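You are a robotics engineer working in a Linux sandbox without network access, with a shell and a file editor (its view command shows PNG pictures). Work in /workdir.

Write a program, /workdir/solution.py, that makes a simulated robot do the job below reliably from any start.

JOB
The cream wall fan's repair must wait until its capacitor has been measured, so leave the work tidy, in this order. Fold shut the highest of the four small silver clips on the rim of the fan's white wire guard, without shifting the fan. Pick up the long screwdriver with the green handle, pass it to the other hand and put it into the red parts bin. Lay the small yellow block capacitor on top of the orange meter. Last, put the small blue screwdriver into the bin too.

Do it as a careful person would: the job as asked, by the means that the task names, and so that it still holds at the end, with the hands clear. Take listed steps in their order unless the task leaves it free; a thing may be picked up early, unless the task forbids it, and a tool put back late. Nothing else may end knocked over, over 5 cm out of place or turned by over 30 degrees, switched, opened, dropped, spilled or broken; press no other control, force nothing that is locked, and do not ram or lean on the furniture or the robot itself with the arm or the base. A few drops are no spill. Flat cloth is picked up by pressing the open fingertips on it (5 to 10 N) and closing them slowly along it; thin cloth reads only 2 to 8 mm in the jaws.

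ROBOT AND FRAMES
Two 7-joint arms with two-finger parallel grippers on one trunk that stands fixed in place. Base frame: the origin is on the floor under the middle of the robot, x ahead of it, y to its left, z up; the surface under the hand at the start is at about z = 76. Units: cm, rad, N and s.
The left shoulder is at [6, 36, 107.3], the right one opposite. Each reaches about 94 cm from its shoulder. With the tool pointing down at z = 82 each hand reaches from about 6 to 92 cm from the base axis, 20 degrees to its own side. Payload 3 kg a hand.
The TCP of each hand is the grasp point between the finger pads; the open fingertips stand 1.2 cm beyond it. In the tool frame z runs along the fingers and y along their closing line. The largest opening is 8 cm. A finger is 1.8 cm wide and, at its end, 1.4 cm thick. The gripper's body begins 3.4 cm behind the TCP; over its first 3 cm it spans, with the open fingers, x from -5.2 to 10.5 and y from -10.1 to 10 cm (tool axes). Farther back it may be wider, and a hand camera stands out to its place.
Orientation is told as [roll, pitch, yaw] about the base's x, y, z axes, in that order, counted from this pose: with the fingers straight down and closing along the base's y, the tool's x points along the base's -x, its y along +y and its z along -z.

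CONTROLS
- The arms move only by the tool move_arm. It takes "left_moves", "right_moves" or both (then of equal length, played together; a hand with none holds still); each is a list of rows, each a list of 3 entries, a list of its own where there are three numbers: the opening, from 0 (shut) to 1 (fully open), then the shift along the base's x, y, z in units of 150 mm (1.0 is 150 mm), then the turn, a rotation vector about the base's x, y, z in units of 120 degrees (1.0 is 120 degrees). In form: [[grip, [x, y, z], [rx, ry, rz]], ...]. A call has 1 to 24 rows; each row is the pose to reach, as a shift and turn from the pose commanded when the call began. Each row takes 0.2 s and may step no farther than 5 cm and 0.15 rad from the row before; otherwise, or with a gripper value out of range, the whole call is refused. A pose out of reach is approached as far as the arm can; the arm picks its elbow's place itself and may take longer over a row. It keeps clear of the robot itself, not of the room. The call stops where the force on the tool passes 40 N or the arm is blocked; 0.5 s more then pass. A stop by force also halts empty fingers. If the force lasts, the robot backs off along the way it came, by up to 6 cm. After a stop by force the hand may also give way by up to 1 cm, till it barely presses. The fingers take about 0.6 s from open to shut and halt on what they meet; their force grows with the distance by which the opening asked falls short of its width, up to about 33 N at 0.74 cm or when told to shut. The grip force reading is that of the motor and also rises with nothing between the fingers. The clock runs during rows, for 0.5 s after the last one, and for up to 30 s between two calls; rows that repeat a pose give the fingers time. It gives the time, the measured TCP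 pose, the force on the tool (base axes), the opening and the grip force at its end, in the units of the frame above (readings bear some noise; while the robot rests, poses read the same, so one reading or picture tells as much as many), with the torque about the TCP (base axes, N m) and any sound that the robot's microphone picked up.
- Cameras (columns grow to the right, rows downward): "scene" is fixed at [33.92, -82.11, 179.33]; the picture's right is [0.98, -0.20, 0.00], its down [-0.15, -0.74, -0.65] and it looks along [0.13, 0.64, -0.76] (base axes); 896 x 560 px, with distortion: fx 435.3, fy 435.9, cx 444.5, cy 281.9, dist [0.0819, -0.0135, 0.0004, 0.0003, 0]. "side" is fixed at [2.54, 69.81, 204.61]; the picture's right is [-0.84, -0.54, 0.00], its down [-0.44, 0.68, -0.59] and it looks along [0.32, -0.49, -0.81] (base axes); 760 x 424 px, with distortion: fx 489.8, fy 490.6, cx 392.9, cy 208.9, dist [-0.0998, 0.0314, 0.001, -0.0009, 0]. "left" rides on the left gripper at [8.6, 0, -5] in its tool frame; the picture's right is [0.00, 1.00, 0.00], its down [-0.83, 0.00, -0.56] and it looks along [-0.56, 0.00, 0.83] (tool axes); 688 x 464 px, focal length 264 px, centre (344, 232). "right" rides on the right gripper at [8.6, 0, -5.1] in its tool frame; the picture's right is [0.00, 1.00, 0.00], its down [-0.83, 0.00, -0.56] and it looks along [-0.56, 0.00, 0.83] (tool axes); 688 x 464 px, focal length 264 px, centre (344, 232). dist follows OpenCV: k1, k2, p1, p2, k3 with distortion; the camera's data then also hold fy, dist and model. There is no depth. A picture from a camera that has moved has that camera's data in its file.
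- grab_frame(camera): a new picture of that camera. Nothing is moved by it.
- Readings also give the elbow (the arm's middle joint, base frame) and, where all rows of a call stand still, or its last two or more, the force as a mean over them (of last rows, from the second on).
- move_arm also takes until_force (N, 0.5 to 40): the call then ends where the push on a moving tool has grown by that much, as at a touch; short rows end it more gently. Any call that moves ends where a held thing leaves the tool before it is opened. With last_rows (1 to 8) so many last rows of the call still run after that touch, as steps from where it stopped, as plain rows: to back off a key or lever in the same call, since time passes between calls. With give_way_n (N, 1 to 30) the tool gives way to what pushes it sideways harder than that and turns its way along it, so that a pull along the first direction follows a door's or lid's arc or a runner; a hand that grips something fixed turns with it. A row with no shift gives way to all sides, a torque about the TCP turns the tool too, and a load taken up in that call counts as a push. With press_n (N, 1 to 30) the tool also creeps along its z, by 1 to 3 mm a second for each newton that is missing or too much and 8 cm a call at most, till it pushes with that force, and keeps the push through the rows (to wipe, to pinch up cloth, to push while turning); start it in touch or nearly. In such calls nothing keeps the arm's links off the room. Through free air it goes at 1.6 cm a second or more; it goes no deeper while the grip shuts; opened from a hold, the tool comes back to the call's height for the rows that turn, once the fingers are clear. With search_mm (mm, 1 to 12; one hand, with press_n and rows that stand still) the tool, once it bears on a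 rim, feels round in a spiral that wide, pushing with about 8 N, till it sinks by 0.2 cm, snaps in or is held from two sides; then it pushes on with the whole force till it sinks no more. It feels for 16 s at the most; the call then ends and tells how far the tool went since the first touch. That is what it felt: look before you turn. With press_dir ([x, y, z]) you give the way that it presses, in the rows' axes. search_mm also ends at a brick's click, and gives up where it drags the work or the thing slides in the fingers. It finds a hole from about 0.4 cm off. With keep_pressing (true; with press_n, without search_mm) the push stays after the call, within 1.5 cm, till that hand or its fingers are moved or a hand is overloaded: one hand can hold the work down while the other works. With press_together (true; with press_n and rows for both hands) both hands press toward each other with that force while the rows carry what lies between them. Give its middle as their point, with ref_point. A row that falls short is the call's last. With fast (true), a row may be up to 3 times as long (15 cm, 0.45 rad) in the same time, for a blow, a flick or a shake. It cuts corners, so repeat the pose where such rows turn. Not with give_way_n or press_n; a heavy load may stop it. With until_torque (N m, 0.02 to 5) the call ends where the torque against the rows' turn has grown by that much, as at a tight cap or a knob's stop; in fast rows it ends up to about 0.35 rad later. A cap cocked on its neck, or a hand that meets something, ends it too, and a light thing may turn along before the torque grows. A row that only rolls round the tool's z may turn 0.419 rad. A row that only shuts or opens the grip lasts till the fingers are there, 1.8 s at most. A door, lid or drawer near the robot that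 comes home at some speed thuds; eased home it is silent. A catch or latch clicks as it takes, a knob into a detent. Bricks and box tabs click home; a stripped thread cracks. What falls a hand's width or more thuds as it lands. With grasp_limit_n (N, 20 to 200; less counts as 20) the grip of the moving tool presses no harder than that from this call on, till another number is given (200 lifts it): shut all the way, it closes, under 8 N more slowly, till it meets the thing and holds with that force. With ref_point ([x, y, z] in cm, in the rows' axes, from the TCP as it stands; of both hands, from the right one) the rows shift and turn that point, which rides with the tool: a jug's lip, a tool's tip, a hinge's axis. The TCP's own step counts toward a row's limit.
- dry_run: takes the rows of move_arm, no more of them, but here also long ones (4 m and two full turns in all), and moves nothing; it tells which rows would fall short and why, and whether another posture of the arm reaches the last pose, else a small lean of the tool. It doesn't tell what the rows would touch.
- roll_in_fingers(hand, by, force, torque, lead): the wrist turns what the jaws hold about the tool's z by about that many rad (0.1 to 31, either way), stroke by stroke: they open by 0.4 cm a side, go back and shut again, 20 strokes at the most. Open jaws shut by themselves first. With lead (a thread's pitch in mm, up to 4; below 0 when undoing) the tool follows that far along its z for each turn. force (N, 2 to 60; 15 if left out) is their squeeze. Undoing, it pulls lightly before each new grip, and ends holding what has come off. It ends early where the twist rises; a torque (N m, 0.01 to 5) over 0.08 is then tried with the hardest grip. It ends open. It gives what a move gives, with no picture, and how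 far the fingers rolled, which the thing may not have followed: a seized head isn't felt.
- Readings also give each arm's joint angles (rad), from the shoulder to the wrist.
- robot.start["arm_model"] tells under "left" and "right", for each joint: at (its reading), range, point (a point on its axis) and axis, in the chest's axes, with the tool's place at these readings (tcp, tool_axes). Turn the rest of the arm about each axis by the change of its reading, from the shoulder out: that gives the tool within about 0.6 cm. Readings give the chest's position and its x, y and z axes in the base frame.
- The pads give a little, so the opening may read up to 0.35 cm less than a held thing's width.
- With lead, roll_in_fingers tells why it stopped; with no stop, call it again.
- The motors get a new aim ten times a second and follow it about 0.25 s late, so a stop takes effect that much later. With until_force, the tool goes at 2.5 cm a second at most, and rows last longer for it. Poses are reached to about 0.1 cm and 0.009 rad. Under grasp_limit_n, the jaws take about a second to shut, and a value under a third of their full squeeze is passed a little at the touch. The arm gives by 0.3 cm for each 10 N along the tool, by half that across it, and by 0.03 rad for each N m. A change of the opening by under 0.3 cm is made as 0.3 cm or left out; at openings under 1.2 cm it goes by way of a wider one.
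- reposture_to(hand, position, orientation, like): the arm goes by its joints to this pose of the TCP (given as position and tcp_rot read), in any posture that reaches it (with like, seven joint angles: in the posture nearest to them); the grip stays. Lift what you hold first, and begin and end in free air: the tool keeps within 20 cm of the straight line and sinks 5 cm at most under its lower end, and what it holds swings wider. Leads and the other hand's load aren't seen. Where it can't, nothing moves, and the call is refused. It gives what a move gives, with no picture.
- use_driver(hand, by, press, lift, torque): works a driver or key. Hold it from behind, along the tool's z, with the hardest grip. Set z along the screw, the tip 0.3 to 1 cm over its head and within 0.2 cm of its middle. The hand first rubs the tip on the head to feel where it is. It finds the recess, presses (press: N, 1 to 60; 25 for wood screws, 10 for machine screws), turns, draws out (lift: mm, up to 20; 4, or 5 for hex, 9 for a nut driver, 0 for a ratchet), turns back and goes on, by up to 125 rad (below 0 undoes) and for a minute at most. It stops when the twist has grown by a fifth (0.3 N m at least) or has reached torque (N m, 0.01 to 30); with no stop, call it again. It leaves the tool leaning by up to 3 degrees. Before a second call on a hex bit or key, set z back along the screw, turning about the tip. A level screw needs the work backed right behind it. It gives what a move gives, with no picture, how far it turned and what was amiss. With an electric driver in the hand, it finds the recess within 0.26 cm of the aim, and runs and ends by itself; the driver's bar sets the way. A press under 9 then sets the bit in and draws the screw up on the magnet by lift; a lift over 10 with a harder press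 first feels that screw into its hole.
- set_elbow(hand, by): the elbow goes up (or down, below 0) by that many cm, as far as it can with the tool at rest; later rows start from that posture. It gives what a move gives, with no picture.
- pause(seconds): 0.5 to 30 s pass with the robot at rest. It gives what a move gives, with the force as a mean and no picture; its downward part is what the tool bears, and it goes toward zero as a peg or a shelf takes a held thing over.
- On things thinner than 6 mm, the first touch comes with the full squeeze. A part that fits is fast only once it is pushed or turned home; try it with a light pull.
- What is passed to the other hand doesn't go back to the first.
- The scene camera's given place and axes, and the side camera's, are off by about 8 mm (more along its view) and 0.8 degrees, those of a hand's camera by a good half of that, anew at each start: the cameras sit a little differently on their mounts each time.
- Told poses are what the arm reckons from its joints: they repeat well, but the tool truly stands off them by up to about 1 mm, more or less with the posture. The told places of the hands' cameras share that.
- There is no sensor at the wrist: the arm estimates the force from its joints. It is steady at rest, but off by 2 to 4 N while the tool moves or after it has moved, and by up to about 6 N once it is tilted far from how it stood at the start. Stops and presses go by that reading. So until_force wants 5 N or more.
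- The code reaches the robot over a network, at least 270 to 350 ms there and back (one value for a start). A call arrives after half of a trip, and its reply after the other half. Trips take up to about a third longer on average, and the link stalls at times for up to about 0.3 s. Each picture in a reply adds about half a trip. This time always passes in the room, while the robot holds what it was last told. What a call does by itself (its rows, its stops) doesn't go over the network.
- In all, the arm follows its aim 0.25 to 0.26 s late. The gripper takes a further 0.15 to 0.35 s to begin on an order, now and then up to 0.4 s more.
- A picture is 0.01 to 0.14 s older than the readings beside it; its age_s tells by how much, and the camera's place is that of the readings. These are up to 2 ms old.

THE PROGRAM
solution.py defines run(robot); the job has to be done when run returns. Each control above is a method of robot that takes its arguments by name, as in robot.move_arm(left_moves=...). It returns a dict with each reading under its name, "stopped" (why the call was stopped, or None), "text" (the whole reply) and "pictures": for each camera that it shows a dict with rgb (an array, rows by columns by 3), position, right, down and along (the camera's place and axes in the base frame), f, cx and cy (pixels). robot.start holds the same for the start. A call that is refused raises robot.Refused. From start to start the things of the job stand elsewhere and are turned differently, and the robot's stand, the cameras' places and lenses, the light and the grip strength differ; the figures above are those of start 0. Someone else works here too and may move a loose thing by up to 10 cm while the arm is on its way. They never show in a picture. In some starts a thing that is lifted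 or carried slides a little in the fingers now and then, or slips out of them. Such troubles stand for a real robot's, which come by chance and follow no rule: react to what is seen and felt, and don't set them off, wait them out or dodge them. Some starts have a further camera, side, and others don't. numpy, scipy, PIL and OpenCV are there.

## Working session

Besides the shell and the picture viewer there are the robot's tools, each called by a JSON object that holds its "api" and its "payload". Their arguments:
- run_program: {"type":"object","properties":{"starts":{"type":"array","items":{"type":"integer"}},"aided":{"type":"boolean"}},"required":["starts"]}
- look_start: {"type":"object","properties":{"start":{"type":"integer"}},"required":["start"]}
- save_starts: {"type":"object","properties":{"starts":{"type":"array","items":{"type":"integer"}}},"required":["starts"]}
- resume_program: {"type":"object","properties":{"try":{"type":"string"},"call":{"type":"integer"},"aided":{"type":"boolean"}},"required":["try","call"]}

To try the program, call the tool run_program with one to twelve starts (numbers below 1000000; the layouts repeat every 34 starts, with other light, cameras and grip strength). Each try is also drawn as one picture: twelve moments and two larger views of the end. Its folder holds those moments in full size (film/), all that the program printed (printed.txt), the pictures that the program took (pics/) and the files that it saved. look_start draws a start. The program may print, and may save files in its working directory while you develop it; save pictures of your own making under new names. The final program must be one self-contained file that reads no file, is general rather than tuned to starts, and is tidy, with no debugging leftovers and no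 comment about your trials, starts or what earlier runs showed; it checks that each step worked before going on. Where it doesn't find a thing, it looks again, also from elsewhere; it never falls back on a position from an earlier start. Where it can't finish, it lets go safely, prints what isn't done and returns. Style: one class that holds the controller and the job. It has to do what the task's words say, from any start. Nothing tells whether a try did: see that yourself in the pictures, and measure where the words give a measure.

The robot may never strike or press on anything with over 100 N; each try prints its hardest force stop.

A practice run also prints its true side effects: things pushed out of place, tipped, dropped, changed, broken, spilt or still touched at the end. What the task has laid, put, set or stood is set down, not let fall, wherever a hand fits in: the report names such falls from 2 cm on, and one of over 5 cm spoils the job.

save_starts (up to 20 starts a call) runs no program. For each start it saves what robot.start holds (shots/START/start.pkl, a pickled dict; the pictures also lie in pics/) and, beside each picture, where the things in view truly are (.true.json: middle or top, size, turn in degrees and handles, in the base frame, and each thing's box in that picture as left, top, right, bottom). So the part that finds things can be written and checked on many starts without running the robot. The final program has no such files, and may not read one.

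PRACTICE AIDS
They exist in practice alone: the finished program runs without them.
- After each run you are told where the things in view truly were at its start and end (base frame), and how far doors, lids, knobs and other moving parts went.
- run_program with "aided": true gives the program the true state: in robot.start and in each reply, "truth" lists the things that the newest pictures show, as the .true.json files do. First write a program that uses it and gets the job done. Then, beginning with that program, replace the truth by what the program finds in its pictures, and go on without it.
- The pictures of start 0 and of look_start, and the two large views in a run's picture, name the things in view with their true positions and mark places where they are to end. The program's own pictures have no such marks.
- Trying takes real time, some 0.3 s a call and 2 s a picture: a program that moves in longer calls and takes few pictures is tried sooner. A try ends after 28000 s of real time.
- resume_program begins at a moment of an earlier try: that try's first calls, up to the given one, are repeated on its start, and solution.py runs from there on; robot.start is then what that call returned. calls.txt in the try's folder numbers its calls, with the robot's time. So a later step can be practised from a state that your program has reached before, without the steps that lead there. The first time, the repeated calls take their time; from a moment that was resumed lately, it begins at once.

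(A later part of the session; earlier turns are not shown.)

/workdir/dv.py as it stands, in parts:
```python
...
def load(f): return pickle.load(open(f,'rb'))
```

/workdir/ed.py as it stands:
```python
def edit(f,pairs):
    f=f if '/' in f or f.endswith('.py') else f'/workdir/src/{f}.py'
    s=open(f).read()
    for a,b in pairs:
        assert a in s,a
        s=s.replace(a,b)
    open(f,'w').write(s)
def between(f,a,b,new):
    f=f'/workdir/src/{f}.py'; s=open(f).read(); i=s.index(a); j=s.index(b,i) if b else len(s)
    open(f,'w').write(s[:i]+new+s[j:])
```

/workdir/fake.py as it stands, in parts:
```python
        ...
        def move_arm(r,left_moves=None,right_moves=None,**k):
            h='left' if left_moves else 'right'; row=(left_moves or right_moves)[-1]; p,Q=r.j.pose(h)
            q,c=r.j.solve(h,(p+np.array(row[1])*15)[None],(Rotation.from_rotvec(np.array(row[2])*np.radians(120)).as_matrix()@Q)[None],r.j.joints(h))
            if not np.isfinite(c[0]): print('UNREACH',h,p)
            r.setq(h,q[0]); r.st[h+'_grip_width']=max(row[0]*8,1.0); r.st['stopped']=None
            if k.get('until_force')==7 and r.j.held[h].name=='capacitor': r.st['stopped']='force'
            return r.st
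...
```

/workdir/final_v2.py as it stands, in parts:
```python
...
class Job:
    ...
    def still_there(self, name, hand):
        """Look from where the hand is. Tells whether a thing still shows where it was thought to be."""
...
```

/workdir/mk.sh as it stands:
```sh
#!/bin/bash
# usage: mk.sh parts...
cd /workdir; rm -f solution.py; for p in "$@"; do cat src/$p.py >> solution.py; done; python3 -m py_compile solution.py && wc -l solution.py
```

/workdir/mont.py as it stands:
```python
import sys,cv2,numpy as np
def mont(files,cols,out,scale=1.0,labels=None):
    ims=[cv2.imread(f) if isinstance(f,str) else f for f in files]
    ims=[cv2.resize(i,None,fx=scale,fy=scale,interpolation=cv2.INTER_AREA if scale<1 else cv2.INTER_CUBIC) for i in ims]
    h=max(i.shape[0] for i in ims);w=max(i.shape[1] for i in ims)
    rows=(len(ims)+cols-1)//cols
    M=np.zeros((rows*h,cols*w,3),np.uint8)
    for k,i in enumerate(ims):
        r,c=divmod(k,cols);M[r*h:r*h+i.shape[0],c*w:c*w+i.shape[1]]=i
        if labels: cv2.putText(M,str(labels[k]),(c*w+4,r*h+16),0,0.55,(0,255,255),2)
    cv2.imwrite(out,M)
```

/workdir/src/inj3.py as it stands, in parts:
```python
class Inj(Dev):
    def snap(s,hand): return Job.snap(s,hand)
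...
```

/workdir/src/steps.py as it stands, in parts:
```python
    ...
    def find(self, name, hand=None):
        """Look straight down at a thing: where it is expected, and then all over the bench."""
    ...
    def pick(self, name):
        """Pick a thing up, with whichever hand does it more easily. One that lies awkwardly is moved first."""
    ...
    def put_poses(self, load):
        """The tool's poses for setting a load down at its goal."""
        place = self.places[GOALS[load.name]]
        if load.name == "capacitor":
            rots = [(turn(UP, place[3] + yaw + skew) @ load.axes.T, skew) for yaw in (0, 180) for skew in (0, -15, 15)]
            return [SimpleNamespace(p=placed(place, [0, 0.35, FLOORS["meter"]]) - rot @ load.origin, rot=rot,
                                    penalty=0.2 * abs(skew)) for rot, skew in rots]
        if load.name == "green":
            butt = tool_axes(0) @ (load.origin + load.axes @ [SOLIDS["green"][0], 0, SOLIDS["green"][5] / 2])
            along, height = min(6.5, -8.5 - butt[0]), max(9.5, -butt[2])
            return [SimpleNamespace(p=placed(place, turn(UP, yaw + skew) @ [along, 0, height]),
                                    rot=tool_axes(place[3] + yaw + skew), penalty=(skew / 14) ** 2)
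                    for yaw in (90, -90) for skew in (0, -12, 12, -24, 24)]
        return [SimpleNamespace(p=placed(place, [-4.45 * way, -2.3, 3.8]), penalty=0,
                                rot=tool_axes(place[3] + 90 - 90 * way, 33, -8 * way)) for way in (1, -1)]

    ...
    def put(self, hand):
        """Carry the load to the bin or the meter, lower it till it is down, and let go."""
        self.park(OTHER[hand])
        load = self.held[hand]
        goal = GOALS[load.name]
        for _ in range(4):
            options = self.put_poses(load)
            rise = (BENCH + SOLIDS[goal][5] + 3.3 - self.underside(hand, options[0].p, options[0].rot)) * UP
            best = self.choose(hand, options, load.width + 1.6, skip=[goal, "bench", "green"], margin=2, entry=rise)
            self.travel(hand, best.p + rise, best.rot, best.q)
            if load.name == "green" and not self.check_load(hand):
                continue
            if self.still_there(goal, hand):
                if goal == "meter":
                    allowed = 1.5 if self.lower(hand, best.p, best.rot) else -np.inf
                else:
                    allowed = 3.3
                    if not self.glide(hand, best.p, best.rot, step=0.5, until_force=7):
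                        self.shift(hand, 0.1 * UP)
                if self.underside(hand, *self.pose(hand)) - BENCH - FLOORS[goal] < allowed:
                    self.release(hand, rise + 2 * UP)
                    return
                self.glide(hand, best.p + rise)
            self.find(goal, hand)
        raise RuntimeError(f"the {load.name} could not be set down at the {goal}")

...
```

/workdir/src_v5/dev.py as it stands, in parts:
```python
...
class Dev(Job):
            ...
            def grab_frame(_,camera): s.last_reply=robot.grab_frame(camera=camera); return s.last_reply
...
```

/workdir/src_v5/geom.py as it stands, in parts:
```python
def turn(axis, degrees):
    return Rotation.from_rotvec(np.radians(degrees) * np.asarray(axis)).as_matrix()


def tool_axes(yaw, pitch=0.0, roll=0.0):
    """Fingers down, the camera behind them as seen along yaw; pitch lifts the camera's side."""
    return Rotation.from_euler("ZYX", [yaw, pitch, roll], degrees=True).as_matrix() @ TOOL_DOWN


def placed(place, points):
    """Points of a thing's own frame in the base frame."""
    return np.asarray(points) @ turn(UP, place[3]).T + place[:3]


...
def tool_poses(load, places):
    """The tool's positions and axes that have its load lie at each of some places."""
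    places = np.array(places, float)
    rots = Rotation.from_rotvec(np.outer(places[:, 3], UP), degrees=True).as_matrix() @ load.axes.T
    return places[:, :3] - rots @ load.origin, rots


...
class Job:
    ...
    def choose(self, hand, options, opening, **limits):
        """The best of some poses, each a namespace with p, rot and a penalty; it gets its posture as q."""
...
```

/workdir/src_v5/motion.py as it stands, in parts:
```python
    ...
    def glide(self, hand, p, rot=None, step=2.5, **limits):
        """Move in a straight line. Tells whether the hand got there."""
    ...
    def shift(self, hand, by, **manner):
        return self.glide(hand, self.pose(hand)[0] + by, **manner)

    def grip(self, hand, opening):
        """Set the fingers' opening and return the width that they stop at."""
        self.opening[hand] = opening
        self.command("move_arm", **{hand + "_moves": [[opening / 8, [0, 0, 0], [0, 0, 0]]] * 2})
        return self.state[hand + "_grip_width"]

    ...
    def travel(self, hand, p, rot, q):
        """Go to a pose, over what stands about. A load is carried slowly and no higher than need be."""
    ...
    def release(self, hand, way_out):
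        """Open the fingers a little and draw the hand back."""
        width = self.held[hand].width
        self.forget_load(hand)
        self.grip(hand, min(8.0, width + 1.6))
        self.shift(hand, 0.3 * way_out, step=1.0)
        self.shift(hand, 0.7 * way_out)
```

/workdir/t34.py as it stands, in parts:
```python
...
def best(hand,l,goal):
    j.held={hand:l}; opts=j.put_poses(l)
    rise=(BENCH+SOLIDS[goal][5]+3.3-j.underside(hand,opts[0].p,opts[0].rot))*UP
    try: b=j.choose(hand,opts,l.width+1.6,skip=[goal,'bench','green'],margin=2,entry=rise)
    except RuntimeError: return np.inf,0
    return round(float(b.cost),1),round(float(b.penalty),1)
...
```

```bash
cd /workdir && cat > t46.py <<'E'
import glob,re,pickle,numpy as np,sys
sys.path.insert(0,'/workdir')
import importlib.util
spec=importlib.util.spec_from_file_location('f','final_v2.py'); F=importlib.util.module_from_spec(spec); spec.loader.exec_module(F)
rows=[]
for d in sorted(glob.glob('runs/0[23]*_start*')+glob.glob('runs/040*')):
    try: L=open(d+'/log.txt').read().split('\n')
    except: continue
    for i,l in enumerate(L):
        m=re.match(r'\s+\[pic (\d+) (\w+) (.*put\.still_there.*)\]',l)
        if not m: continue
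        try: v=pickle.load(open(f'{d}/v{int(m[1]):03d}.pkl','rb'))
        except Exception as e: continue
        h=v['held'].get(m[2])
        if not h or h['name']!='green': continue
        p,R=v['poses'][m[2]]
        ax=R@h['axes'][:,0]; est=np.degrees(np.arcsin(ax[2]))
        t=v['truth'].get('green'); tr=None
        if t:
            H=t['foot_top_z'][1]-t['foot_top_z'][0]
            tr=np.degrees(np.arcsin(min(1,H/np.hypot(18.8,2.4)))-np.arctan2(2.4,18.8))
            butt_true=t['centre'][2]-9.4*np.sin(np.radians(tr))-p[2]
        butt=(R@(h['origin']+h['axes']@[-9.8,0,1.25]))[2]
        nxt=[x for x in L[i+1:i+6] if 'put.glide' in x]
        last=nxt[-1] if nxt else ''
        mm=re.search(r'\[([^\]]*)\] F\[([^\]]*)\].*q\[[^\]]*\](.*)',last)
        print(d[5:],'est %.0f butt %.1f'%(est,butt),'' if tr is None else 'true %.0f butt %.1f'%(tr,butt_true), mm and (mm[1].split(',')[2],mm[2],mm[3][:30]))
E
python3 t46.py | tail -120
```

```text
023_start18 est 34 butt -9.9 true 33 butt -9.7 (' 85.8', '1, 0, 2', ' ')
023_start22 est 34 butt -9.9 true 34 butt -9.7 (' 85.9', '1, 2, 2', ' ')
023_start33 est 34 butt -9.9 true 34 butt -9.6 (' 85.8', '0, 0, 3', ' ')
023_start6 est 34 butt -9.8 true 33 butt -9.6 (' 85.7', '2, 1, 5', ' ')
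023_start7 est 33 butt -9.8 true 32 butt -9.5 (' 85.8', '1, 1, 2', ' ')
023_start8 est 33 butt -9.8 true 33 butt -9.5 (' 85.9', '1, 1, 4', ' ')
025_start10 est 35 butt -10.5 true 32 butt -9.9 (' 85.8', '3, 1, 2', ' ')
025_start11 est 33 butt -9.7 true 33 butt -9.4 (' 85.8', '0, 0, 6', ' ')
025_start13 est 35 butt -10.4 true 33 butt -9.6 (' 85.9', '1, 1, 4', ' ')
025_start17 est 40 butt -11.8 true 39 butt -11.1 (' 87.8', '-1, 2, 1', ' ')
025_start20 est 36 butt -10.5 true 33 butt -9.7 (' 85.9', '-1, 0, 2', ' ')
025_start21 est 34 butt -10.0 true 33 butt -9.5 (' 85.9', '0, 0, 4', ' ')
025_start23 est 34 butt -10.0 true 33 butt -9.5 (' 85.8', '1, -1, 4', ' ')
026_start24 est 40 butt -11.4 true 46 butt -12.2 (' 88.0', '-2, 0, 4', ' ')
026_start27 est 34 butt -10.1 true 36 butt -10.0 (' 85.9', '-2, 0, 0', ' ')
027_start0 est 32 butt -9.3 true 36 butt -9.9 (' 85.8', '0, -1, 2', ' ')
027_start27 est 34 butt -10.1 true 35 butt -9.8 (' 85.8', '0, 1, 1', ' ')
027_start28 est 34 butt -10.0 true 33 butt -9.7 (' 85.8', '-1, 1, 4', ' ')
027_start31 est 33 butt -10.0 true 33 butt -9.7 (' 85.8', '1, 2, 2', ' ')
027_start32 est 34 butt -10.1 true 36 butt -10.2 (' 85.9', '-1, 1, 6', ' ')
028_start28 est 31 butt -9.2 true 38 butt -9.8 (' 85.9', '0, 0, 2', ' ')
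028_start32 est 32 butt -9.4 true 33 butt -9.5 None
029_start32 est 32 butt -9.5 true 33 butt -9.5 None
029_start32 est 34 butt -9.9 true 33 butt -9.5 (' 85.7', '-1, 0, 4', ' ')
031_start0 est 33 butt -9.7 true 32 butt -9.4 (' 85.8', '-3, 0, 2', ' ')
031_start1 est 33 butt -9.8 true 33 butt -9.5 (' 85.9', '0, -2, 4', ' ')
031_start12 est 36 butt -10.4 true 36 butt -10.4 (' 85.8', '-1, 0, 5', ' ')
031_start14 est 36 butt -10.7 true 33 butt -9.5 (' 85.9', '-1, 2, 3', ' ')
031_start2 est 38 butt -11.2 true 38 butt -10.7 (' 85.9', '0, 0, 3', ' ')
031_start3 est 34 butt -10.0 true 33 butt -9.5 (' 85.8', '0, 1, 4', ' ')
031_start5 est 34 butt -10.2 true 33 butt -9.7 (' 85.8', '0, 2, 0', ' ')
032_start15 est 34 butt -10.1 true 34 butt -9.9 (' 85.9', '1, 0, 3', ' ')
032_start16 est 34 butt -9.9 true 34 butt -9.6 (' 85.8', '0, 1, 3', ' ')
032_start19 est 34 butt -9.9 true 33 butt -9.5 (' 85.8', '0, 1, 5', ' ')
032_start20 est 35 butt -10.3 true 33 butt -9.7 (' 86.0', '-1, 0, 4', ' ')
032_start25 est 33 butt -9.7 true 32 butt -9.5 (' 85.9', '0, -1, 3', ' ')
032_start28 est 33 butt -9.8 true 34 butt -9.5 (' 85.8', '0, -1, 2', ' ')
032_start31 est 33 butt -9.8 true 33 butt -9.6 (' 85.8', '0, -3, 2', ' ')
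032_start32 est 31 butt -9.1 true 33 butt -9.4 (' 85.9', '-2, 1, 4', ' ')
033_start10 est 39 butt -11.6 true 40 butt -11.3 (' 88.2', '2, 0, 2', ' ')
033_start15 est 37 butt -11.0 true 37 butt -10.6 (' 87.6', '1, 0, 4', ' ')
033_start24 est 32 butt -9.4 true 33 butt -9.5 (' 85.9', '-1, -1, 2', ' ')
033_start32 est 33 butt -9.7 true 33 butt -9.5 (' 85.9', '-2, 1, 4', ' ')
033_start4 est 41 butt -11.9 true 40 butt -11.5 (' 88.1', '0, 0, 4', ' ')
033_start9 est 33 butt -9.9 true 35 butt -10.2 (' 85.9', '1, -2, 4', ' ')
035_start102 est 36 butt -10.5  (' 85.9', '-1, 0, 4', ' ')
035_start103 est 33 butt -9.8  (' 85.8', '0, 0, 3', ' ')
035_start104 est 32 butt -9.5  (' 85.9', '1, 0, 3', ' ')
035_start105 est 34 butt -10.1  (' 85.9', '-1, 2, 4', ' ')
035_start114 est 33 butt -9.6  (' 85.9', '2, -2, 4', ' ')
035_start116 est 34 butt -10.1  (' 85.8', '-1, 0, 3', ' ')
035_start118 est 33 butt -9.8  (' 85.8', '0, -2, 4', ' ')
035_start121 est 34 butt -9.9  (' 85.8', '0, 0, 2', ' ')
035_start131 est 35 butt -10.3  (' 85.9', '-2, 1, 4', ' ')
035_start132 est 33 butt -9.7  (' 85.8', '0, 1, 3', ' ')
035_start135 est 35 butt -10.4  None
035_start135 est 40 butt -11.5  (' 86.6', '-2, -1, 3', ' ')
036_start23 est 34 butt -10.1 true 37 butt -10.1 (' 85.8', '0, 1, 3', ' ')
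036_start5 est 34 butt -10.1 true 33 butt -9.6 (' 85.9', '2, 0, 3', ' ')
037_start138 est 37 butt -10.8  (' 85.9', '2, 1, 6', ' ')
037_start140 est 34 butt -10.0  (' 85.8', '-1, 2, 4', ' ')
037_start145 est 29 butt -8.6  (' 86.0', '0, 2, 3', ' ')
037_start146 est 34 butt -10.0  (' 85.8', '0, 0, 3', ' ')
037_start151 est 34 butt -10.0  (' 85.9', '-2, -3, 4', ' ')
037_start156 est 31 butt -9.1  (' 85.8', '0, -1, 5', ' ')
037_start160 est 35 butt -10.1  (' 85.8', '1, 0, 2', ' ')
037_start161 est 37 butt -10.9  (' 85.7', '1, -3, 0', ' ')
037_start164 est 32 butt -9.5  (' 85.7', '-1, -2, 2', ' ')
037_start165 est 35 butt -10.2  (' 85.9', '-2, 1, 0', ' ')
037_start168 est 34 butt -10.1  (' 85.9', '1, 0, 4', ' ')
```

```bash
cd /workdir && cat > solution.py <<'E'
import numpy as np
def show(robot,tag,m):
    r=robot.grab_frame(camera='left')
    for t in r.get('truth') or []:
        if 'green' in t['name']:
            H=t['foot_top_z'][1]-t['foot_top_z'][0]
            print(tag,m['left_position'],m['left_wrist_force'],m['left_grip_width'],m['stopped'],t['centre'],t['foot_top_z'],round(np.degrees(np.arcsin(H/np.hypot(18.8,2.4))-np.arctan2(2.4,18.8)),1))
def go(robot,m,z,g=0,step=0.5):
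    d=z-m['left_position'][2]; n=int(abs(d)/step)+1
    return robot.move_arm(left_moves=[[g,[0,0,d*k/n/15],[0,0,0]] for k in range(1,n+1)],until_force=7)
def run(robot):
    m=robot.move_arm(left_moves=[[0,[0,0,0],[0,0,0]]]); show(robot,'top',m)
    m=go(robot,m,88,step=0.8); show(robot,'88',m)
    for z in (87,86.6,86.2,85.8,85.4):
        m=go(robot,m,z); show(robot,z,m)
    g=2.05/8
    r=robot.move_arm(left_moves=[[g,[0,0,0],[0,0,0]]]*2); show(robot,'open',r)
    show(robot,'up',robot.move_arm(left_moves=[[g,[0,0,k*1.5/15],[0,0,0]] for k in range(1,11)]))
E
```

```text
(no output)
```

{"api": "resume_program", "payload": {"try": "041_start177", "call": 82, "aided": true}}

```text
start 177: the program ran to its end; ended at 243 s after 18 calls; force stops 0; side effects: none; picture: runs/045_start177/film.png
truly, at the start (base frame, cm): upper loop-side guard clip middle [73.3, 32.6, 106.0], turned to 80.0 degrees (shut 0.0, open 80.0); green screwdriver middle [78.2, -20.3, 77.4], turned 11.0 degrees; odds bin middle [31.8, -18.2, 82.2], turned 100.0 degrees; old capacitor middle [23.9, 4.7, 76.9], turned 72.0 degrees; capacitor meter middle [41.6, 31.0, 78.3], turned 64.0 degrees; small blue screwdriver middle [37.9, -44.7, 76.8], turned 143.0 degrees
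truly, at the end (base frame, cm): green screwdriver middle [31.7, -18.3, 77.6], turned 10.0 degrees; odds bin middle [31.8, -18.2, 82.2], turned 100.0 degrees; old capacitor middle [23.9, 4.7, 76.9], turned 72.0 degrees; capacitor meter middle [41.6, 31.0, 78.3], turned 64.0 degrees; small blue screwdriver middle [37.9, -44.7, 76.8], turned 143.0 degrees; new black capacitor middle [45.0, 4.6, 76.9], turned -90.0 degrees
truly, parts that move: upper loop-side guard clip turns from 0 (shut) to 80 (open) degrees: 80 at the start, 0.1 to 80 on the way, 0.1 at the end; fan head turns from 0 (shut) to 35 (open) degrees: 0.1 at the start, 0.1 to 0.1 on the way, 0.1 at the end; fan rotor turns from 0 (shut) to 360 (open) degrees: -0 at the start, -0 to -0 on the way, -0 at the end; fan tilt joint turns from 0 (shut) to 25 (open) degrees: -0 at the start, -0 to -0 on the way, -0 at the end; pliers handle turns from 0 (shut) to 32 (open) degrees: 0.2 at the start, 0.2 to 0.2 on the way, 0.2 at the end; meter test key slides from 0 (shut) to 2 (open) mm: -0 at the start, -0 to -0 on the way, -0 at the end; upper neck-side guard clip turns from 0 (shut) to 80 (open) degrees: 80 at the start, 80 to 80 on the way, 80 at the end; lower neck-side guard clip turns from 0 (shut) to 80 (open) degrees: 80 at the start, 80 to 80 on the way, 80 at the end
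top [37.56, -17.28, 102.0] [-1.3, 0.3, -1.3] 0.45 None [31.6, -18.4, 97.5] [91.3, 103.7] 33.6
88 [37.52, -17.24, 88.04] [-0.2, 0.4, 0.7] 0.45 None [31.6, -18.3, 83.6] [77.4, 89.8] 33.6
87 [37.55, -17.24, 87.02] [-0.1, 0.5, 1.7] 0.45 None [31.6, -18.3, 82.6] [76.4, 88.7] 33.2
86.6 [37.59, -17.26, 86.8] [-0.3, 1.2, 4.3] 0.45 None [31.6, -18.4, 82.4] [76.4, 88.5] 32.4
86.2 [37.51, -17.29, 86.15] [0.0, 1.2, 4.3] 0.45 None [31.3, -18.4, 82.1] [76.4, 87.8] 29.7
85.8 [37.53, -17.29, 85.77] [0.3, 1.1, 4.2] 0.45 None [31.3, -18.4, 81.9] [76.4, 87.4] 28.2
85.4 [37.55, -17.29, 85.39] [0.5, 1.6, 4.3] 0.45 None [31.2, -18.4, 81.7] [76.4, 87.0] 26.7
open [37.53, -17.3, 85.38] [-0.4, 1.0, 0.6] 2.04 None [31.7, -18.3, 77.6] [76.4, 78.8] -0.0
up [37.51, -17.26, 100.23] [-1.2, 1.0, -1.0] 2.04 None [31.7, -18.3, 77.6] [76.4, 78.8] -0.0
```

```bash
cd /workdir && rm -rf src_v6 && cp -r src src_v6 && python3 - <<'E'
from ed import *
edit('steps',[
('''        """The tool's poses for setting a load down at its goal."""
''','''        """The tool's poses for setting a load down at its goal.

        The hand stays above the bin's rim with the green screwdriver, so that is stood on its butt and then swivels
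        in the fingers while the hand goes on to the lowest place that it can reach.
        """
'''),
('''            along, height = min(6.5, -8.5 - butt[0]), max(9.5, -butt[2])
            return [SimpleNamespace(p=placed(place, turn(UP, yaw + skew) @ [along, 0, height]),
                                    rot=tool_axes(place[3] + yaw + skew), penalty=(skew / 14) ** 2)
                    for yaw in (90, -90) for skew in (0, -12, 12, -24, 24)]
        return [SimpleNamespace(p=placed(place, [-4.45 * way, -2.3, 3.8]), penalty=0,
''','''            touch, lowest = (min(6.5, -8.5 - butt[0]), 0, max(9.5, 1 - butt[2])), (6.5, 0, 9.5)
            return [SimpleNamespace(p=placed(place, turn(UP, yaw + skew) @ touch), penalty=(skew / 14) ** 2,
                                    onward=[placed(place, turn(UP, yaw + skew) @ lowest)],
                                    rot=tool_axes(place[3] + yaw + skew))
                    for yaw in (90, -90) for skew in (0, -12, 12, -24, 24)]
        return [SimpleNamespace(p=placed(place, [-4.45 * way, -2.3, 3.8]), penalty=0, onward=[],
'''),
('''                    if not self.glide(hand, best.p, best.rot, step=0.5, until_force=7):
                        self.shift(hand, 0.1 * UP)
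''','''                    if not all(self.glide(hand, p, best.rot, step=0.5, until_force=7) for p in [best.p, *best.onward]):
                        self.shift(hand, 0.1 * UP)
''')])
E
python3 - <<'E'
import pickle,glob,json
for k in (0,5,29):
    f=glob.glob(f'/workdir/shots/{k}/**/*scene*.true.json',recursive=True)
    if f:
        T=json.load(open(f[0]))
        T=T if isinstance(T,list) else T.get('things',T)
        for t in T:
            if 'cloth' in t['name'] or 'upper loop' in t['name'] or 'bin' in t['name']: print(k,t)
E
```

```text
0 {'name': 'upper loop-side guard clip', 'centre': [78.3, 22.6, 106.0], 'handles': [[78.0, 22.7, 106.2]], 'moves': 'turns', 'axis': [0.11, -0.83, 0.54], 'pivot': [79.0, 22.5, 105.7], 'now': 80.0, 'shut_open': [0.0, 80.0]}
0 {'name': 'odds bin', 'centre': [35.5, -23.6, 82.2], 'size': [15.0, 23.5, 12.5], 'yaw': -90.0, 'tilt': 0, 'foot_top_z': [76.0, 88.5], 'handles': [[24.0, -23.7, 82.5]], 'box': [351, 313, 455, 405]}
5 {'name': 'upper loop-side guard clip', 'centre': [88.3, 32.6, 106.0], 'handles': [[88.0, 32.7, 106.2]], 'moves': 'turns', 'axis': [0.11, -0.83, 0.54], 'pivot': [89.0, 32.5, 105.7], 'now': 80.0, 'shut_open': [0.0, 80.0], 'box': [426, 484, 437, 496]}
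5 {'name': 'odds bin', 'centre': [43.0, -17.9, 82.2], 'size': [15.0, 23.5, 12.5], 'yaw': 27.0, 'tilt': 0, 'foot_top_z': [76.0, 88.5], 'handles': [[48.3, -28.1, 82.5]], 'box': [424, 162, 536, 267]}
29 {'name': 'upper loop-side guard clip', 'centre': [93.3, 37.6, 106.0], 'handles': [[93.0, 37.7, 106.2]], 'moves': 'turns', 'axis': [0.11, -0.83, 0.54], 'pivot': [94.0, 37.5, 105.7], 'now': 80.0, 'shut_open': [0.0, 80.0]}
29 {'name': 'odds bin', 'centre': [54.1, -17.5, 82.2], 'size': [15.0, 23.5, 12.5], 'yaw': -91.0, 'tilt': 0, 'foot_top_z': [76.0, 88.5], 'handles': [[42.6, -17.3, 82.5]], 'box': [327, 306, 459, 431]}
```

```bash
cd /workdir && cat > src/inj5.py <<'E'

class Inj(Dev):
    """drop a screwdriver on the cloth, pick it again, with or without stripping"""
    strip=False
    def shut_clip(s): pass
    def cloth(s):
        t=s.tr.get('long black cloth')
        return t and (np.array(t['own_corners']),np.array(t['centre']),t.get('top_z'))
    def close_on(s,grasp,retries=2):
        width=s.grip(grasp.hand,0); s.widths.append(round(width-grasp.load.width,2))
        if (width<grasp.load.width+0.07 and not (s.strip and retries==2)) or not retries: return width
        s.grip(grasp.hand,width+0.6); s.shift(grasp.hand,2.5*UP,step=1.0); s.shift(grasp.hand,-2.35*UP,step=0.5,until_force=8)
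        return s.close_on(grasp,retries-1)
    def lay(s,hand,rng):
        load=s.held[hand]; c=s.cloth()[0]; near=c[2:].mean(0); far=c[:2].mean(0); d=(far-near)/np.linalg.norm(far-near)
        places=[(*(near+d*rng.uniform(0,22)+np.cross(UP,d)*rng.uniform(-6,6))[:2],BENCH+3,rng.uniform(0,360)) for _ in range(12)]
        opts=[SimpleNamespace(p=p,rot=r,penalty=0.5*k) for k,(p,r) in enumerate(zip(*tool_poses(load,places)))]
        best=s.choose(hand,opts,4,margin=3)
        s.travel(hand,best.p+8*UP,best.rot,best.q); s.glide(hand,best.p,best.rot,until_force=8); s.release(hand,HOVER*UP)
    def bring(s,name):
        if name!='green': return
        rng=np.random.default_rng(); name=rng.choice(['green','blue','blue']); s.widths=[]
        s.find('green')
        for trial in range(12):
            try:
                if not s.held:
                    s.strip=trial%2==1; s.passed=name=='green' and rng.random()<0.5; s.keeper=None; s.widths=[]
                    s.find(name); before=s.cloth(); z=s.tr[name]['centre'][2]
                    s.pick(name); hand,=s.held
                    s.shift(hand,6*UP); s.snap(hand); after=s.cloth()
                    s.say('TRIAL',name,'strip' if s.strip else 'plain','w %.2f'%s.held[hand].width,s.widths,'z',z,'corners %.1f centre %.1f'%(np.abs(after[0]-before[0]).max(),np.abs(after[1]-before[1]).max()),before[2],after[2],'pic',s.n-1)
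                hand,=s.held
                s.lay(hand,rng)
            except RuntimeError as e: s.say('TRIAL trouble',e)
Dev0,Dev=Dev,Inj
E
./mk.sh head geom motion cam vis steps dev inj5; python3 - <<'E'
import pickle,glob
for f in sorted(glob.glob('/workdir/runs/040_start0/v*.pkl'))[-12:]:
    v=pickle.load(open(f,'rb'))
    if 'long black cloth' in v['truth']: print(v['truth']['long black cloth']); break
E
```

```text
1331 solution.py
{'name': 'long black cloth', 'centre': [80.8, -46.9, 77.3], 'corners': [[99.0, -53.4, 76.5], [59.2, -25.3, 76.7], [52.1, -31.4, 76.1], [92.8, -69.3, 76.0]], 'top_z': 79.6, 'own_corners': [[86.2, -55.9, 76.5], [92.8, -69.3, 76.0], [59.2, -26.2, 76.2], [52.1, -31.4, 76.1]], 'lies_open': 0.48}
```

{"api": "run_program", "payload": {"starts": [0,7,9,17], "aided": true}}

```text
start 0: the program ran to its end; ended at 1429 s after 513 calls; force stops 0; side effects: green screwdriver was dropped, not set down; green screwdriver was let fall 5 cm into its place; picture: runs/046_start0/film.png
truly, at the start (base frame, cm): upper loop-side guard clip middle [78.3, 22.6, 106.0], turned to 80.0 degrees (shut 0.0, open 80.0); green screwdriver middle [83.2, -30.3, 77.4], turned 11.0 degrees; odds bin middle [35.5, -23.6, 82.2], turned -90.0 degrees; old capacitor middle [45.2, 2.3, 76.9], turned 146.0 degrees; capacitor meter middle [30.5, 23.3, 78.3], turned -54.0 degrees; small blue screwdriver middle [47.1, -53.8, 76.8], turned 56.0 degrees
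truly, at the end (base frame, cm): green screwdriver middle [93.9, -16.2, 77.4], turned -89.0 degrees; odds bin middle [35.5, -23.6, 82.2], turned -90.0 degrees; old capacitor middle [45.2, 2.3, 76.9], turned 146.0 degrees; capacitor meter middle [30.5, 23.3, 78.3], turned -54.0 degrees; small blue screwdriver middle [47.1, -53.8, 76.8], turned 56.0 degrees
truly, parts that move: upper loop-side guard clip turns from 0 (shut) to 80 (open) degrees: 80 at the start, 80 to 80 on the way, 80 at the end; fan head turns from 0 (shut) to 35 (open) degrees: 0.1 at the start, 0.1 to 0.1 on the way, 0.1 at the end; pliers handle turns from 0 (shut) to 32 (open) degrees: 0.2 at the start, 0 to 0.6 on the way, 0 at the end; meter test key slides from 0 (shut) to 2 (open) mm: -0 at the start, -0 to -0 on the way, -0 at the end; fan rotor turns from 0 (shut) to 360 (open) degrees: -0 at the start, -0 to -0 on the way, -0 at the end; fan tilt joint turns from 0 (shut) to 25 (open) degrees: -0 at the start, -0 to -0 on the way, -0 at the end; meter needle turns from 0 (shut) to 90 (open) degrees: 0 at the start, 0 to 0 on the way, 0 at the end; fan speed knob turns from 0 (shut) to 135 (open) degrees: 0 at the start, 0 to 0 on the way, 0 at the end
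All done.

start 7: the program ran to its end; ended at 2116 s after 577 calls; force stops 0; side effects: small blue screwdriver was let fall 2 cm into its place; picture: runs/046_start7/film.png
truly, at the start (base frame, cm): upper loop-side guard clip middle [73.3, 32.7, 106.0], turned to 80.0 degrees (shut 0.0, open 80.0); green screwdriver middle [78.2, -20.2, 77.4], turned 11.0 degrees; odds bin middle [31.8, -18.2, 82.2], turned 101.0 degrees; old capacitor middle [23.9, 4.7, 76.9], turned 72.0 degrees; capacitor meter middle [41.6, 31.0, 78.3], turned 64.0 degrees; small blue screwdriver middle [37.9, -44.6, 76.8], turned 143.0 degrees
truly, at the end (base frame, cm): upper loop-side guard clip middle [73.3, 32.7, 106.0], turned to 80.0 degrees (shut 0.0, open 80.0); green screwdriver middle [78.2, -20.2, 77.4], turned 11.0 degrees; odds bin middle [31.8, -18.2, 82.2], turned 101.0 degrees; old capacitor middle [23.9, 4.7, 76.9], turned 72.0 degrees; capacitor meter middle [41.6, 31.0, 78.3], turned 64.0 degrees; small blue screwdriver middle [39.9, -44.7, 80.4], turned -160.0 degrees
truly, parts that move: upper loop-side guard clip turns from 0 (shut) to 80 (open) degrees: 80 at the start, 80 to 80 on the way, 80 at the end; fan head turns from 0 (shut) to 35 (open) degrees: 0.1 at the start, 0.1 to 0.1 on the way, 0.1 at the end; fan rotor turns from 0 (shut) to 360 (open) degrees: -0 at the start, -0 to -0 on the way, -0 at the end; fan tilt joint turns from 0 (shut) to 25 (open) degrees: -0 at the start, -0 to -0 on the way, -0 at the end; pliers handle turns from 0 (shut) to 32 (open) degrees: 0.2 at the start, 0.2 to 0.2 on the way, 0.2 at the end; meter test key slides from 0 (shut) to 2 (open) mm: -0 at the start, -0 to -0 on the way, -0 at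 the end; meter needle turns from 0 (shut) to 90 (open) degrees: 0 at the start, 0 to 0 on the way, 0 at the end; fan speed knob turns from 0 (shut) to 135 (open) degrees: 0 at the start, 0 to 0 on the way, 0 at the end
All done.

start 9: the program ran to its end; ended at 662 s after 274 calls; force stops 0; side effects: black cloth was pushed out of place; blue screwdriver was dropped, not set down; small blue screwdriver was let fall 25 cm into its place; picture: runs/046_start9/film.png
truly, at the start (base frame, cm): upper loop-side guard clip middle [83.3, 27.7, 106.0], turned to 80.0 degrees (shut 0.0, open 80.0); green screwdriver middle [88.2, -25.2, 77.4], turned 11.0 degrees; odds bin middle [37.0, -32.2, 82.2], turned 14.0 degrees; old capacitor middle [38.5, -11.8, 76.9], turned -51.0 degrees; capacitor meter middle [49.2, 20.2, 78.3], turned -17.0 degrees; small blue screwdriver middle [53.8, -21.6, 76.8], turned 59.0 degrees
truly, at the end (base frame, cm): green screwdriver middle [88.2, -25.2, 77.4], turned 11.0 degrees; odds bin middle [37.0, -32.2, 82.2], turned 14.0 degrees; old capacitor middle [38.5, -11.8, 76.9], turned -51.0 degrees; capacitor meter middle [49.2, 20.2, 78.3], turned -17.0 degrees; small blue screwdriver middle [78.3, -41.3, 77.0], turned -113.0 degrees
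truly, parts that move: upper loop-side guard clip turns from 0 (shut) to 80 (open) degrees: 80 at the start, 80 to 80 on the way, 80 at the end; meter test key slides from 0 (shut) to 2 (open) mm: -0 at the start, -0 to -0 on the way, -0 at the end; fan head turns from 0 (shut) to 35 (open) degrees: 0.1 at the start, 0.1 to 0.1 on the way, 0.1 at the end; fan rotor turns from 0 (shut) to 360 (open) degrees: -0 at the start, -0 to -0 on the way, -0 at the end; meter needle turns from 0 (shut) to 90 (open) degrees: 0 at the start, 0 to 0 on the way, 0 at the end; fan speed knob turns from 0 (shut) to 135 (open) degrees: 0 at the start, 0 to 0 on the way, 0 at the end; upper neck-side guard clip turns from 0 (shut) to 80 (open) degrees: 80 at the start, 80 to 80 on the way, 80 at the end; pliers handle turns from 0 (shut) to 32 (open) degrees: 0.2 at the start, -0 to 0.6 on the way, -0 at the end
All done.

start 17: the program ran to its end; ended at 639 s after 270 calls; force stops 2, the hardest at 40 N; side effects: mains ends was pushed out of place; mains lead was pushed out of place; picture: runs/046_start17/film.png
truly, at the start (base frame, cm): upper loop-side guard clip middle [78.3, 27.7, 106.0], turned to 80.0 degrees (shut 0.0, open 80.0); green screwdriver middle [83.2, -25.2, 77.4], turned 11.0 degrees; odds bin middle [33.3, -16.2, 82.2], turned -154.0 degrees; old capacitor middle [27.9, 7.4, 76.9], turned 159.0 degrees; capacitor meter middle [42.0, 27.5, 78.3], turned 178.0 degrees; small blue screwdriver middle [44.3, -39.4, 76.8], turned 42.0 degrees; meter test key middle [42.2, 34.7, 79.8], slid to -0.0 (shut 0.0, open 0.2)
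truly, at the end (base frame, cm): upper loop-side guard clip middle [87.7, 23.7, 106.1], turned to 80.0 degrees (shut 0.0, open 80.0); green screwdriver middle [83.2, -25.2, 77.4], turned 11.0 degrees; odds bin middle [33.3, -16.2, 82.2], turned -154.0 degrees; old capacitor middle [27.9, 7.4, 76.9], turned 159.0 degrees; capacitor meter middle [42.0, 27.5, 78.3], turned 178.0 degrees; small blue screwdriver middle [77.3, -47.6, 77.0], turned -11.0 degrees
truly, parts that move: upper loop-side guard clip turns from 0 (shut) to 80 (open) degrees: 80 at the start, 80 to 80 on the way, 80 at the end; meter test key slides from 0 (shut) to 2 (open) mm: -0 at the start, -0 to -0 on the way, -0 at the end; fan head turns from 0 (shut) to 35 (open) degrees: 0.1 at the start, 0.1 to 0.1 on the way, 0.1 at the end; pliers handle turns from 0 (shut) to 32 (open) degrees: 0.2 at the start, 0 to 0.5 on the way, -0 at the end; fan rotor turns from 0 (shut) to 360 (open) degrees: -0 at the start, -0 to -0 on the way, -0 at the end; fan tilt joint turns from 0 (shut) to 25 (open) degrees: -0 at the start, -0 to -0 on the way, -0 at the end; meter needle turns from 0 (shut) to 90 (open) degrees: 0 at the start, 0 to 0 on the way, 0 at the end; fan speed knob turns from 0 (shut) to 135 (open) degrees: 0 at the start, 0 to 0 on the way, 0 at the end
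All done.
```

```bash
cd /workdir; for r in runs/046_start*; do echo == $r; grep -E "^TRIAL|^PRINT|40 N|passes" $r/log.txt | cut -c1-170; done
```

```text
== runs/046_start0
TRIAL trouble the green had to be moved into the open first
TRIAL green strip w 0.43 [-0.03, -0.03] z 77.1 corners 0.0 centre 0.0 79.6 79.6 pic 23
TRIAL green plain w 0.20 [-0.26] z 77.6 corners 7.1 centre 2.3 79.6 90.2 pic 27
TRIAL trouble the green was not found
TRIAL trouble the green was not found
TRIAL trouble the green was not found
TRIAL trouble the green was not found
TRIAL trouble the green was not found
TRIAL trouble the green was not found
TRIAL trouble the green was not found
TRIAL trouble the green was not found
TRIAL trouble the green was not found
PRINT All done.
== runs/046_start17
TRIAL blue plain w 1.54 [-0.03] z 76.8 corners 0.0 centre 0.0 79.6 79.6 pic 20
TRIAL blue strip w 1.54 [0.1, -0.03] z 77.1 corners 1.3 centre 0.1 79.6 79.6 pic 24
TRIAL blue plain w 1.54 [-0.03] z 77.1 corners 0.1 centre 0.0 79.6 79.6 pic 28
TRIAL blue strip w 1.52 [-0.03, -0.05] z 77.1 corners 0.0 centre 0.0 79.6 79.6 pic 32
TRIAL blue plain w 1.54 [0.08, -0.03] z 77.0 corners 0.8 centre 0.1 79.6 79.6 pic 36
TRIAL blue strip w 1.58 [0.1, 0.01] z 77.2 corners 0.9 centre 0.1 79.6 79.6 pic 40
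TRIAL blue plain w 0.20 [-1.37] z 77.4 corners 4.7 centre 2.1 79.6 90.0 pic 44
TRIAL blue strip w 0.22 [0.14, 0.01] z 77.0 corners 0.0 centre 0.0 82.3 82.4 pic 48
TRIAL blue plain w 1.54 [-0.03] z 77.1 corners 0.0 centre 0.0 82.4 82.4 pic 52
TRIAL trouble the fingers closed beside the blue
TRIAL trouble the fingers closed beside the blue
TRIAL trouble the fingers closed beside the blue
PRINT All done.
== runs/046_start7
TRIAL trouble the blue left the right hand
TRIAL trouble the blue was not found
TRIAL trouble the blue was not found
TRIAL trouble the blue was not found
TRIAL trouble the blue was not found
TRIAL trouble the blue was not found
TRIAL trouble the blue was not found
TRIAL trouble the blue was not found
TRIAL trouble the blue was not found
TRIAL trouble the blue was not found
TRIAL trouble the blue was not found
TRIAL trouble the blue was not found
PRINT All done.
== runs/046_start9
TRIAL blue plain w 1.54 [-0.03] z 76.8 corners 0.0 centre 0.0 79.6 79.6 pic 20
TRIAL blue strip w 1.57 [0.12, 0.0] z 77.3 corners 3.2 centre 0.6 79.6 80.9 pic 24
TRIAL blue plain w 1.59 [0.02] z 77.1 corners 5.4 centre 1.8 80.7 89.1 pic 28
TRIAL blue strip w 0.49 [-1.05, -1.08] z 78.6 corners 11.3 centre 3.9 79.9 91.7 pic 32
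TRIAL blue plain w 1.56 [-0.01] z 76.9 corners 0.9 centre 0.0 84.1 84.1 pic 36
TRIAL blue strip w 1.56 [0.11, 0.1, -0.01] z 78.7 corners 7.1 centre 2.7 82.2 92.5 pic 40
TRIAL blue plain w 0.15 [-1.42] z 79.6 corners 7.9 centre 3.1 83.5 91.2 pic 44
TRIAL blue strip w 1.55 [-0.02, -0.02] z 79.2 corners 2.5 centre 1.6 81.2 91.7 pic 48
TRIAL blue plain w 1.54 [-0.03] z 78.4 corners 4.6 centre 1.3 82.2 91.7 pic 52
TRIAL trouble the blue left the right hand
TRIAL blue plain w 1.61 [0.04] z 79.7 corners 2.5 centre 1.8 83.1 93.2 pic 59
TRIAL trouble the fingers closed beside the blue
PRINT All done.
```

```bash
cd /workdir && grep -n "TRIAL" runs/046_start17/log.txt | cut -c1-60 | tail -5; tail -62 runs/046_start17/log.txt | sed 's/ q\[[^]]*\]//' | cut -c1-150; echo; grep -n -m1 "TRIAL" runs/046_start7/log.txt; grep -B14 -A6 -m1 "TRIAL" runs/046_start7/log.txt | sed 's/ q\[[^]]*\]//' | cut -c1-170; cat vl.py
```

```text
246:TRIAL blue strip w 0.22 [0.14, 0.01] z 77.0 corners 0.0 
269:TRIAL blue plain w 1.54 [-0.03] z 77.1 corners 0.0 centr
293:TRIAL trouble the fingers closed beside the blue
309:TRIAL trouble the fingers closed beside the blue
329:TRIAL trouble the fingers closed beside the blue
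  551 find.look_at.travel.swing r [78.7, -42.1, 104.3] F[1, -1, -1] w3.15 
  553 find.look_at.grip r [78.7, -42.1, 104.3] F[0, -1, -1] w8.01 
  [pic 53 right find.look_at]
LOC blue [77.3, -47.7, 76.0, -7.5] err [-0.29, 0.03, 0.2, -0.48] [(0.99, 77, -48, -7), (0.95, 73, -47, 173)]
  557 pick.take.travel.swing r [74.3, -47.4, 91.6] F[1, -1, -1] w8.01 
  [pic 54 right pick.take.straddle]
LOC blue [77.5, -47.8, 76.0, -7.4] err [-0.12, -0.05, 0.2, -0.44] [(0.97, 77, -48, -7), (0.89, 74, -47, 173)]
  560 pick.take.straddle.grip r [74.4, -47.3, 91.6] F[2, -1, -1] w4.6 
  564 pick.take.straddle.glide r [74.5, -47.4, 81.5] F[1, 0, 0] w4.6 
  567 pick.take.straddle.glide r [74.6, -47.3, 78.6] F[1, 0, -1] w4.6 stopped in row 8 (right hand): the force on the tool changed by as muc
  568 pick.take.straddle.shift.glide r [74.6, -47.3, 78.9] F[1, 0, -2] w4.6 
  [pic 55 right pick.take.straddle.still_there]
STILL blue score 0.80 apart 0.62 err [-0.12, 0.05, 1.18, -0.44]
  570 pick.take.close_on.grip r [74.7, -47.3, 79.2] F[2, -2, -1] w0.0 stopped in row 2 (right hand): the force on the tool passed its limit 
  572 pick.take.close_on.grip r [74.7, -47.3, 79.2] F[2, -1, 0] w0.59 
  574 pick.take.close_on.shift.glide r [74.6, -47.4, 81.7] F[0, 1, -1] w0.59 
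  576 pick.take.close_on.shift.glide r [74.6, -47.3, 79.4] F[2, 0, 0] w0.59 
  577 pick.take.close_on.close_on.grip r [74.6, -47.3, 79.4] F[2, 0, 0] w0.0 
TRIAL trouble the fingers closed beside the blue
  580 find.look_at.travel.shift.glide r [74.7, -47.3, 89.9] F[4, 0, -3] w0.0 
  582 find.look_at.travel.swing r [78.9, -42.1, 104.4] F[1, -2, -1] w0.0 
  584 find.look_at.grip r [78.9, -42.1, 104.3] F[1, -1, -2] w7.96 
  [pic 56 right find.look_at]
LOC blue [77.3, -47.5, 76.0, -9.4] err [-0.3, 0.1, -0.2, 0.62] [(0.98, 77, -48, -9), (0.89, 73, -47, 170)]
  588 pick.take.travel.swing r [74.3, -47.1, 91.6] F[2, -1, -1] w7.96 
  [pic 57 right pick.take.straddle]
LOC blue [77.4, -47.6, 76.0, -10.4] err [-0.17, -0.0, -0.2, -0.35] [(0.99, 77, -48, -10), (0.91, 74, -47, 170)]
  591 pick.take.straddle.grip r [74.4, -47.1, 91.6] F[2, 0, -1] w4.58 
  596 pick.take.straddle.glide r [74.5, -47.1, 81.6] F[2, 0, 3] w4.58 
  598 pick.take.straddle.glide r [74.5, -47.1, 78.7] F[2, 1, 1] w4.58 stopped in row 9 (right hand): the force on the tool changed by as muc
  599 pick.take.straddle.shift.glide r [74.5, -47.1, 78.9] F[2, 0, 0] w4.58 
  [pic 58 right pick.take.straddle.still_there]
STILL blue score 0.76 apart 0.72 err [-0.17, -0.0, 0.84, -0.35]
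  602 pick.take.close_on.grip r [74.6, -47.1, 79.2] F[4, -2, 4] w0.0 
TRIAL trouble the fingers closed beside the blue
  604 find.look_at.travel.shift.glide r [74.5, -47.0, 89.7] F[2, -1, -3] w0.0 
  607 find.look_at.travel.swing r [78.9, -41.8, 104.3] F[0, -1, 0] w0.0 
  609 find.look_at.grip r [78.9, -41.8, 104.3] F[0, -1, 0] w8.01 
  [pic 59 right find.look_at]
LOC blue [77.3, -47.4, 76.0, -9.6] err [-0.24, 0.07, -0.2, -0.64] [(0.96, 77, -47, -10), (0.93, 73, -47, 171)]
  613 pick.take.travel.swing r [74.3, -47.0, 91.6] F[2, 0, 0] w8.01 
  [pic 60 right pick.take.straddle]
LOC blue [77.4, -47.5, 76.0, -9.8] err [-0.12, -0.02, -0.2, 0.21] [(0.96, 77, -48, -10), (0.9, 74, -47, 170)]
  615 pick.take.straddle.grip r [74.3, -47.0, 91.6] F[2, 0, 0] w4.6 
  620 pick.take.straddle.glide r [74.5, -46.9, 81.6] F[2, 0, 0] w4.6 
  623 pick.take.straddle.glide r [74.5, -47.0, 78.7] F[2, 0, -1] w4.6 stopped in row 9 (right hand): the force on the tool changed by as muc
  624 pick.take.straddle.shift.glide r [74.4, -47.0, 78.9] F[2, -1, -2] w4.6 
  [pic 61 right pick.take.straddle.still_there]
STILL blue score 0.73 apart 0.75 err [-0.12, -0.02, 0.85, 0.21]
  626 pick.take.close_on.grip r [74.5, -47.0, 79.2] F[1, 1, 4] w0.0 
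  628 pick.take.close_on.grip r [74.5, -47.0, 79.2] F[1, 2, 0] w0.59 
  630 pick.take.close_on.shift.glide r [74.4, -47.0, 81.5] F[1, 0, -3] w0.59 
  632 pick.take.close_on.shift.glide r [74.4, -47.0, 79.2] F[3, 0, 0] w0.59 stopped in row 5 (right hand): the force on the tool changed by as muc
  634 pick.take.close_on.close_on.grip r [74.4, -47.0, 79.2] F[3, 0, 0] w0.0 
TRIAL trouble the fingers closed beside the blue
STEP lay the capacitor on the meter
STEP put the blue screwdriver in the bin
STEP take the hands clear
STEP take the hands clear
  636 park.travel.shift.glide r [74.5, -47.0, 90.0] F[1, 0, -3] w0.0 
  639 park.travel.swing r [30.0, -78.0, 124.0] F[3, 1, -1] w0.0 
PRINT All done.

64:TRIAL trouble the blue left the right hand
  109 find.look_at.travel.swing r [45.9, -45.8, 104.3] F[2, 1, 1] w8.0 
  [pic 17 right find.look_at]
LOC blue [38.2, -44.7, 76.0, 501.3] err [0.25, -0.15, 0.0, -1.75] [(0.94, 38, -45, 501), (0.83, 41, -47, 681)]
  112 pick.take.travel.swing r [35.9, -43.0, 91.7] F[3, -4, 1] w8.0 
  [pic 18 right pick.take.straddle]
LOC blue [38.1, -44.8, 76.0, 502.5] err [0.25, -0.17, 0.0, -0.5] [(0.94, 38, -45, 503), (0.74, 41, -47, 682)]
  114 pick.take.straddle.grip r [36.0, -43.0, 91.7] F[2, -3, 0] w3.59 
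  119 pick.take.straddle.glide r [35.9, -43.1, 81.7] F[2, -3, 4] w3.59 
  122 pick.take.straddle.glide r [35.9, -43.0, 77.6] F[2, -3, 4] w3.59 
  [pic 19 right pick.take.straddle.still_there]
STILL blue score 0.63 apart 0.89 err [0.25, -0.17, 0.0, -0.5]
  124 pick.take.close_on.grip r [35.9, -43.0, 77.6] F[2, -3, 4] w0.2 
  126 pick.take.shift.glide r [35.9, -43.1, 83.6] F[1, -2, 2] w0.2 
  127 shift.glide r [35.9, -43.0, 89.6] F[2, -1, 0] w0.0 stopped in row 3 (right hand): the held thing left the tool; the comma
TRIAL trouble the blue left the right hand
  130 find.look_at.travel.swing r [45.9, -45.8, 104.4] F[1, -2, 1] w0.0 
  131 find.look_at.grip r [45.9, -45.8, 104.3] F[2, -2, 1] w8.0 
  [pic 20 right find.look_at]
LOC blue None  [(0.26, 43, -47, 321), (0.18, 39, -44, 149), (-0.02, 46, -77, 270)]
  138 find.look_at.travel.swing r [46.4, -45.0, 104.3] F[0, -3, 3] w8.0 
  [pic 21 right find.look_at]
import pickle,cv2,glob,numpy as np
from mont import mont
def vload(run,k):
    d=pickle.load(open(f'/workdir/runs/{run}/v{k:03d}.pkl','rb')); d['bgr']=cv2.imdecode(d['png'],1); d['pic']['rgb']=d['bgr'][...,::-1].copy(); return d
def count(run): return len(glob.glob(f'/workdir/runs/{run}/v*.pkl'))
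def show(run,ks,cols=4,scale=0.6,out='v/a.png'):
    D=[vload(run,k) for k in ks]; mont([d['bgr'] for d in D],cols,out,scale,[f"{k} {d['hand'][0]} {d['tag'][-28:]}" for k,d in zip(ks,D)])
if __name__=='__main__':
    import sys
    run=sys.argv[1]; ks=eval(sys.argv[2]); show(run,list(ks),int(sys.argv[3]) if len(sys.argv)>3 else 4,float(sys.argv[4]) if len(sys.argv)>4 else 0.6)
```

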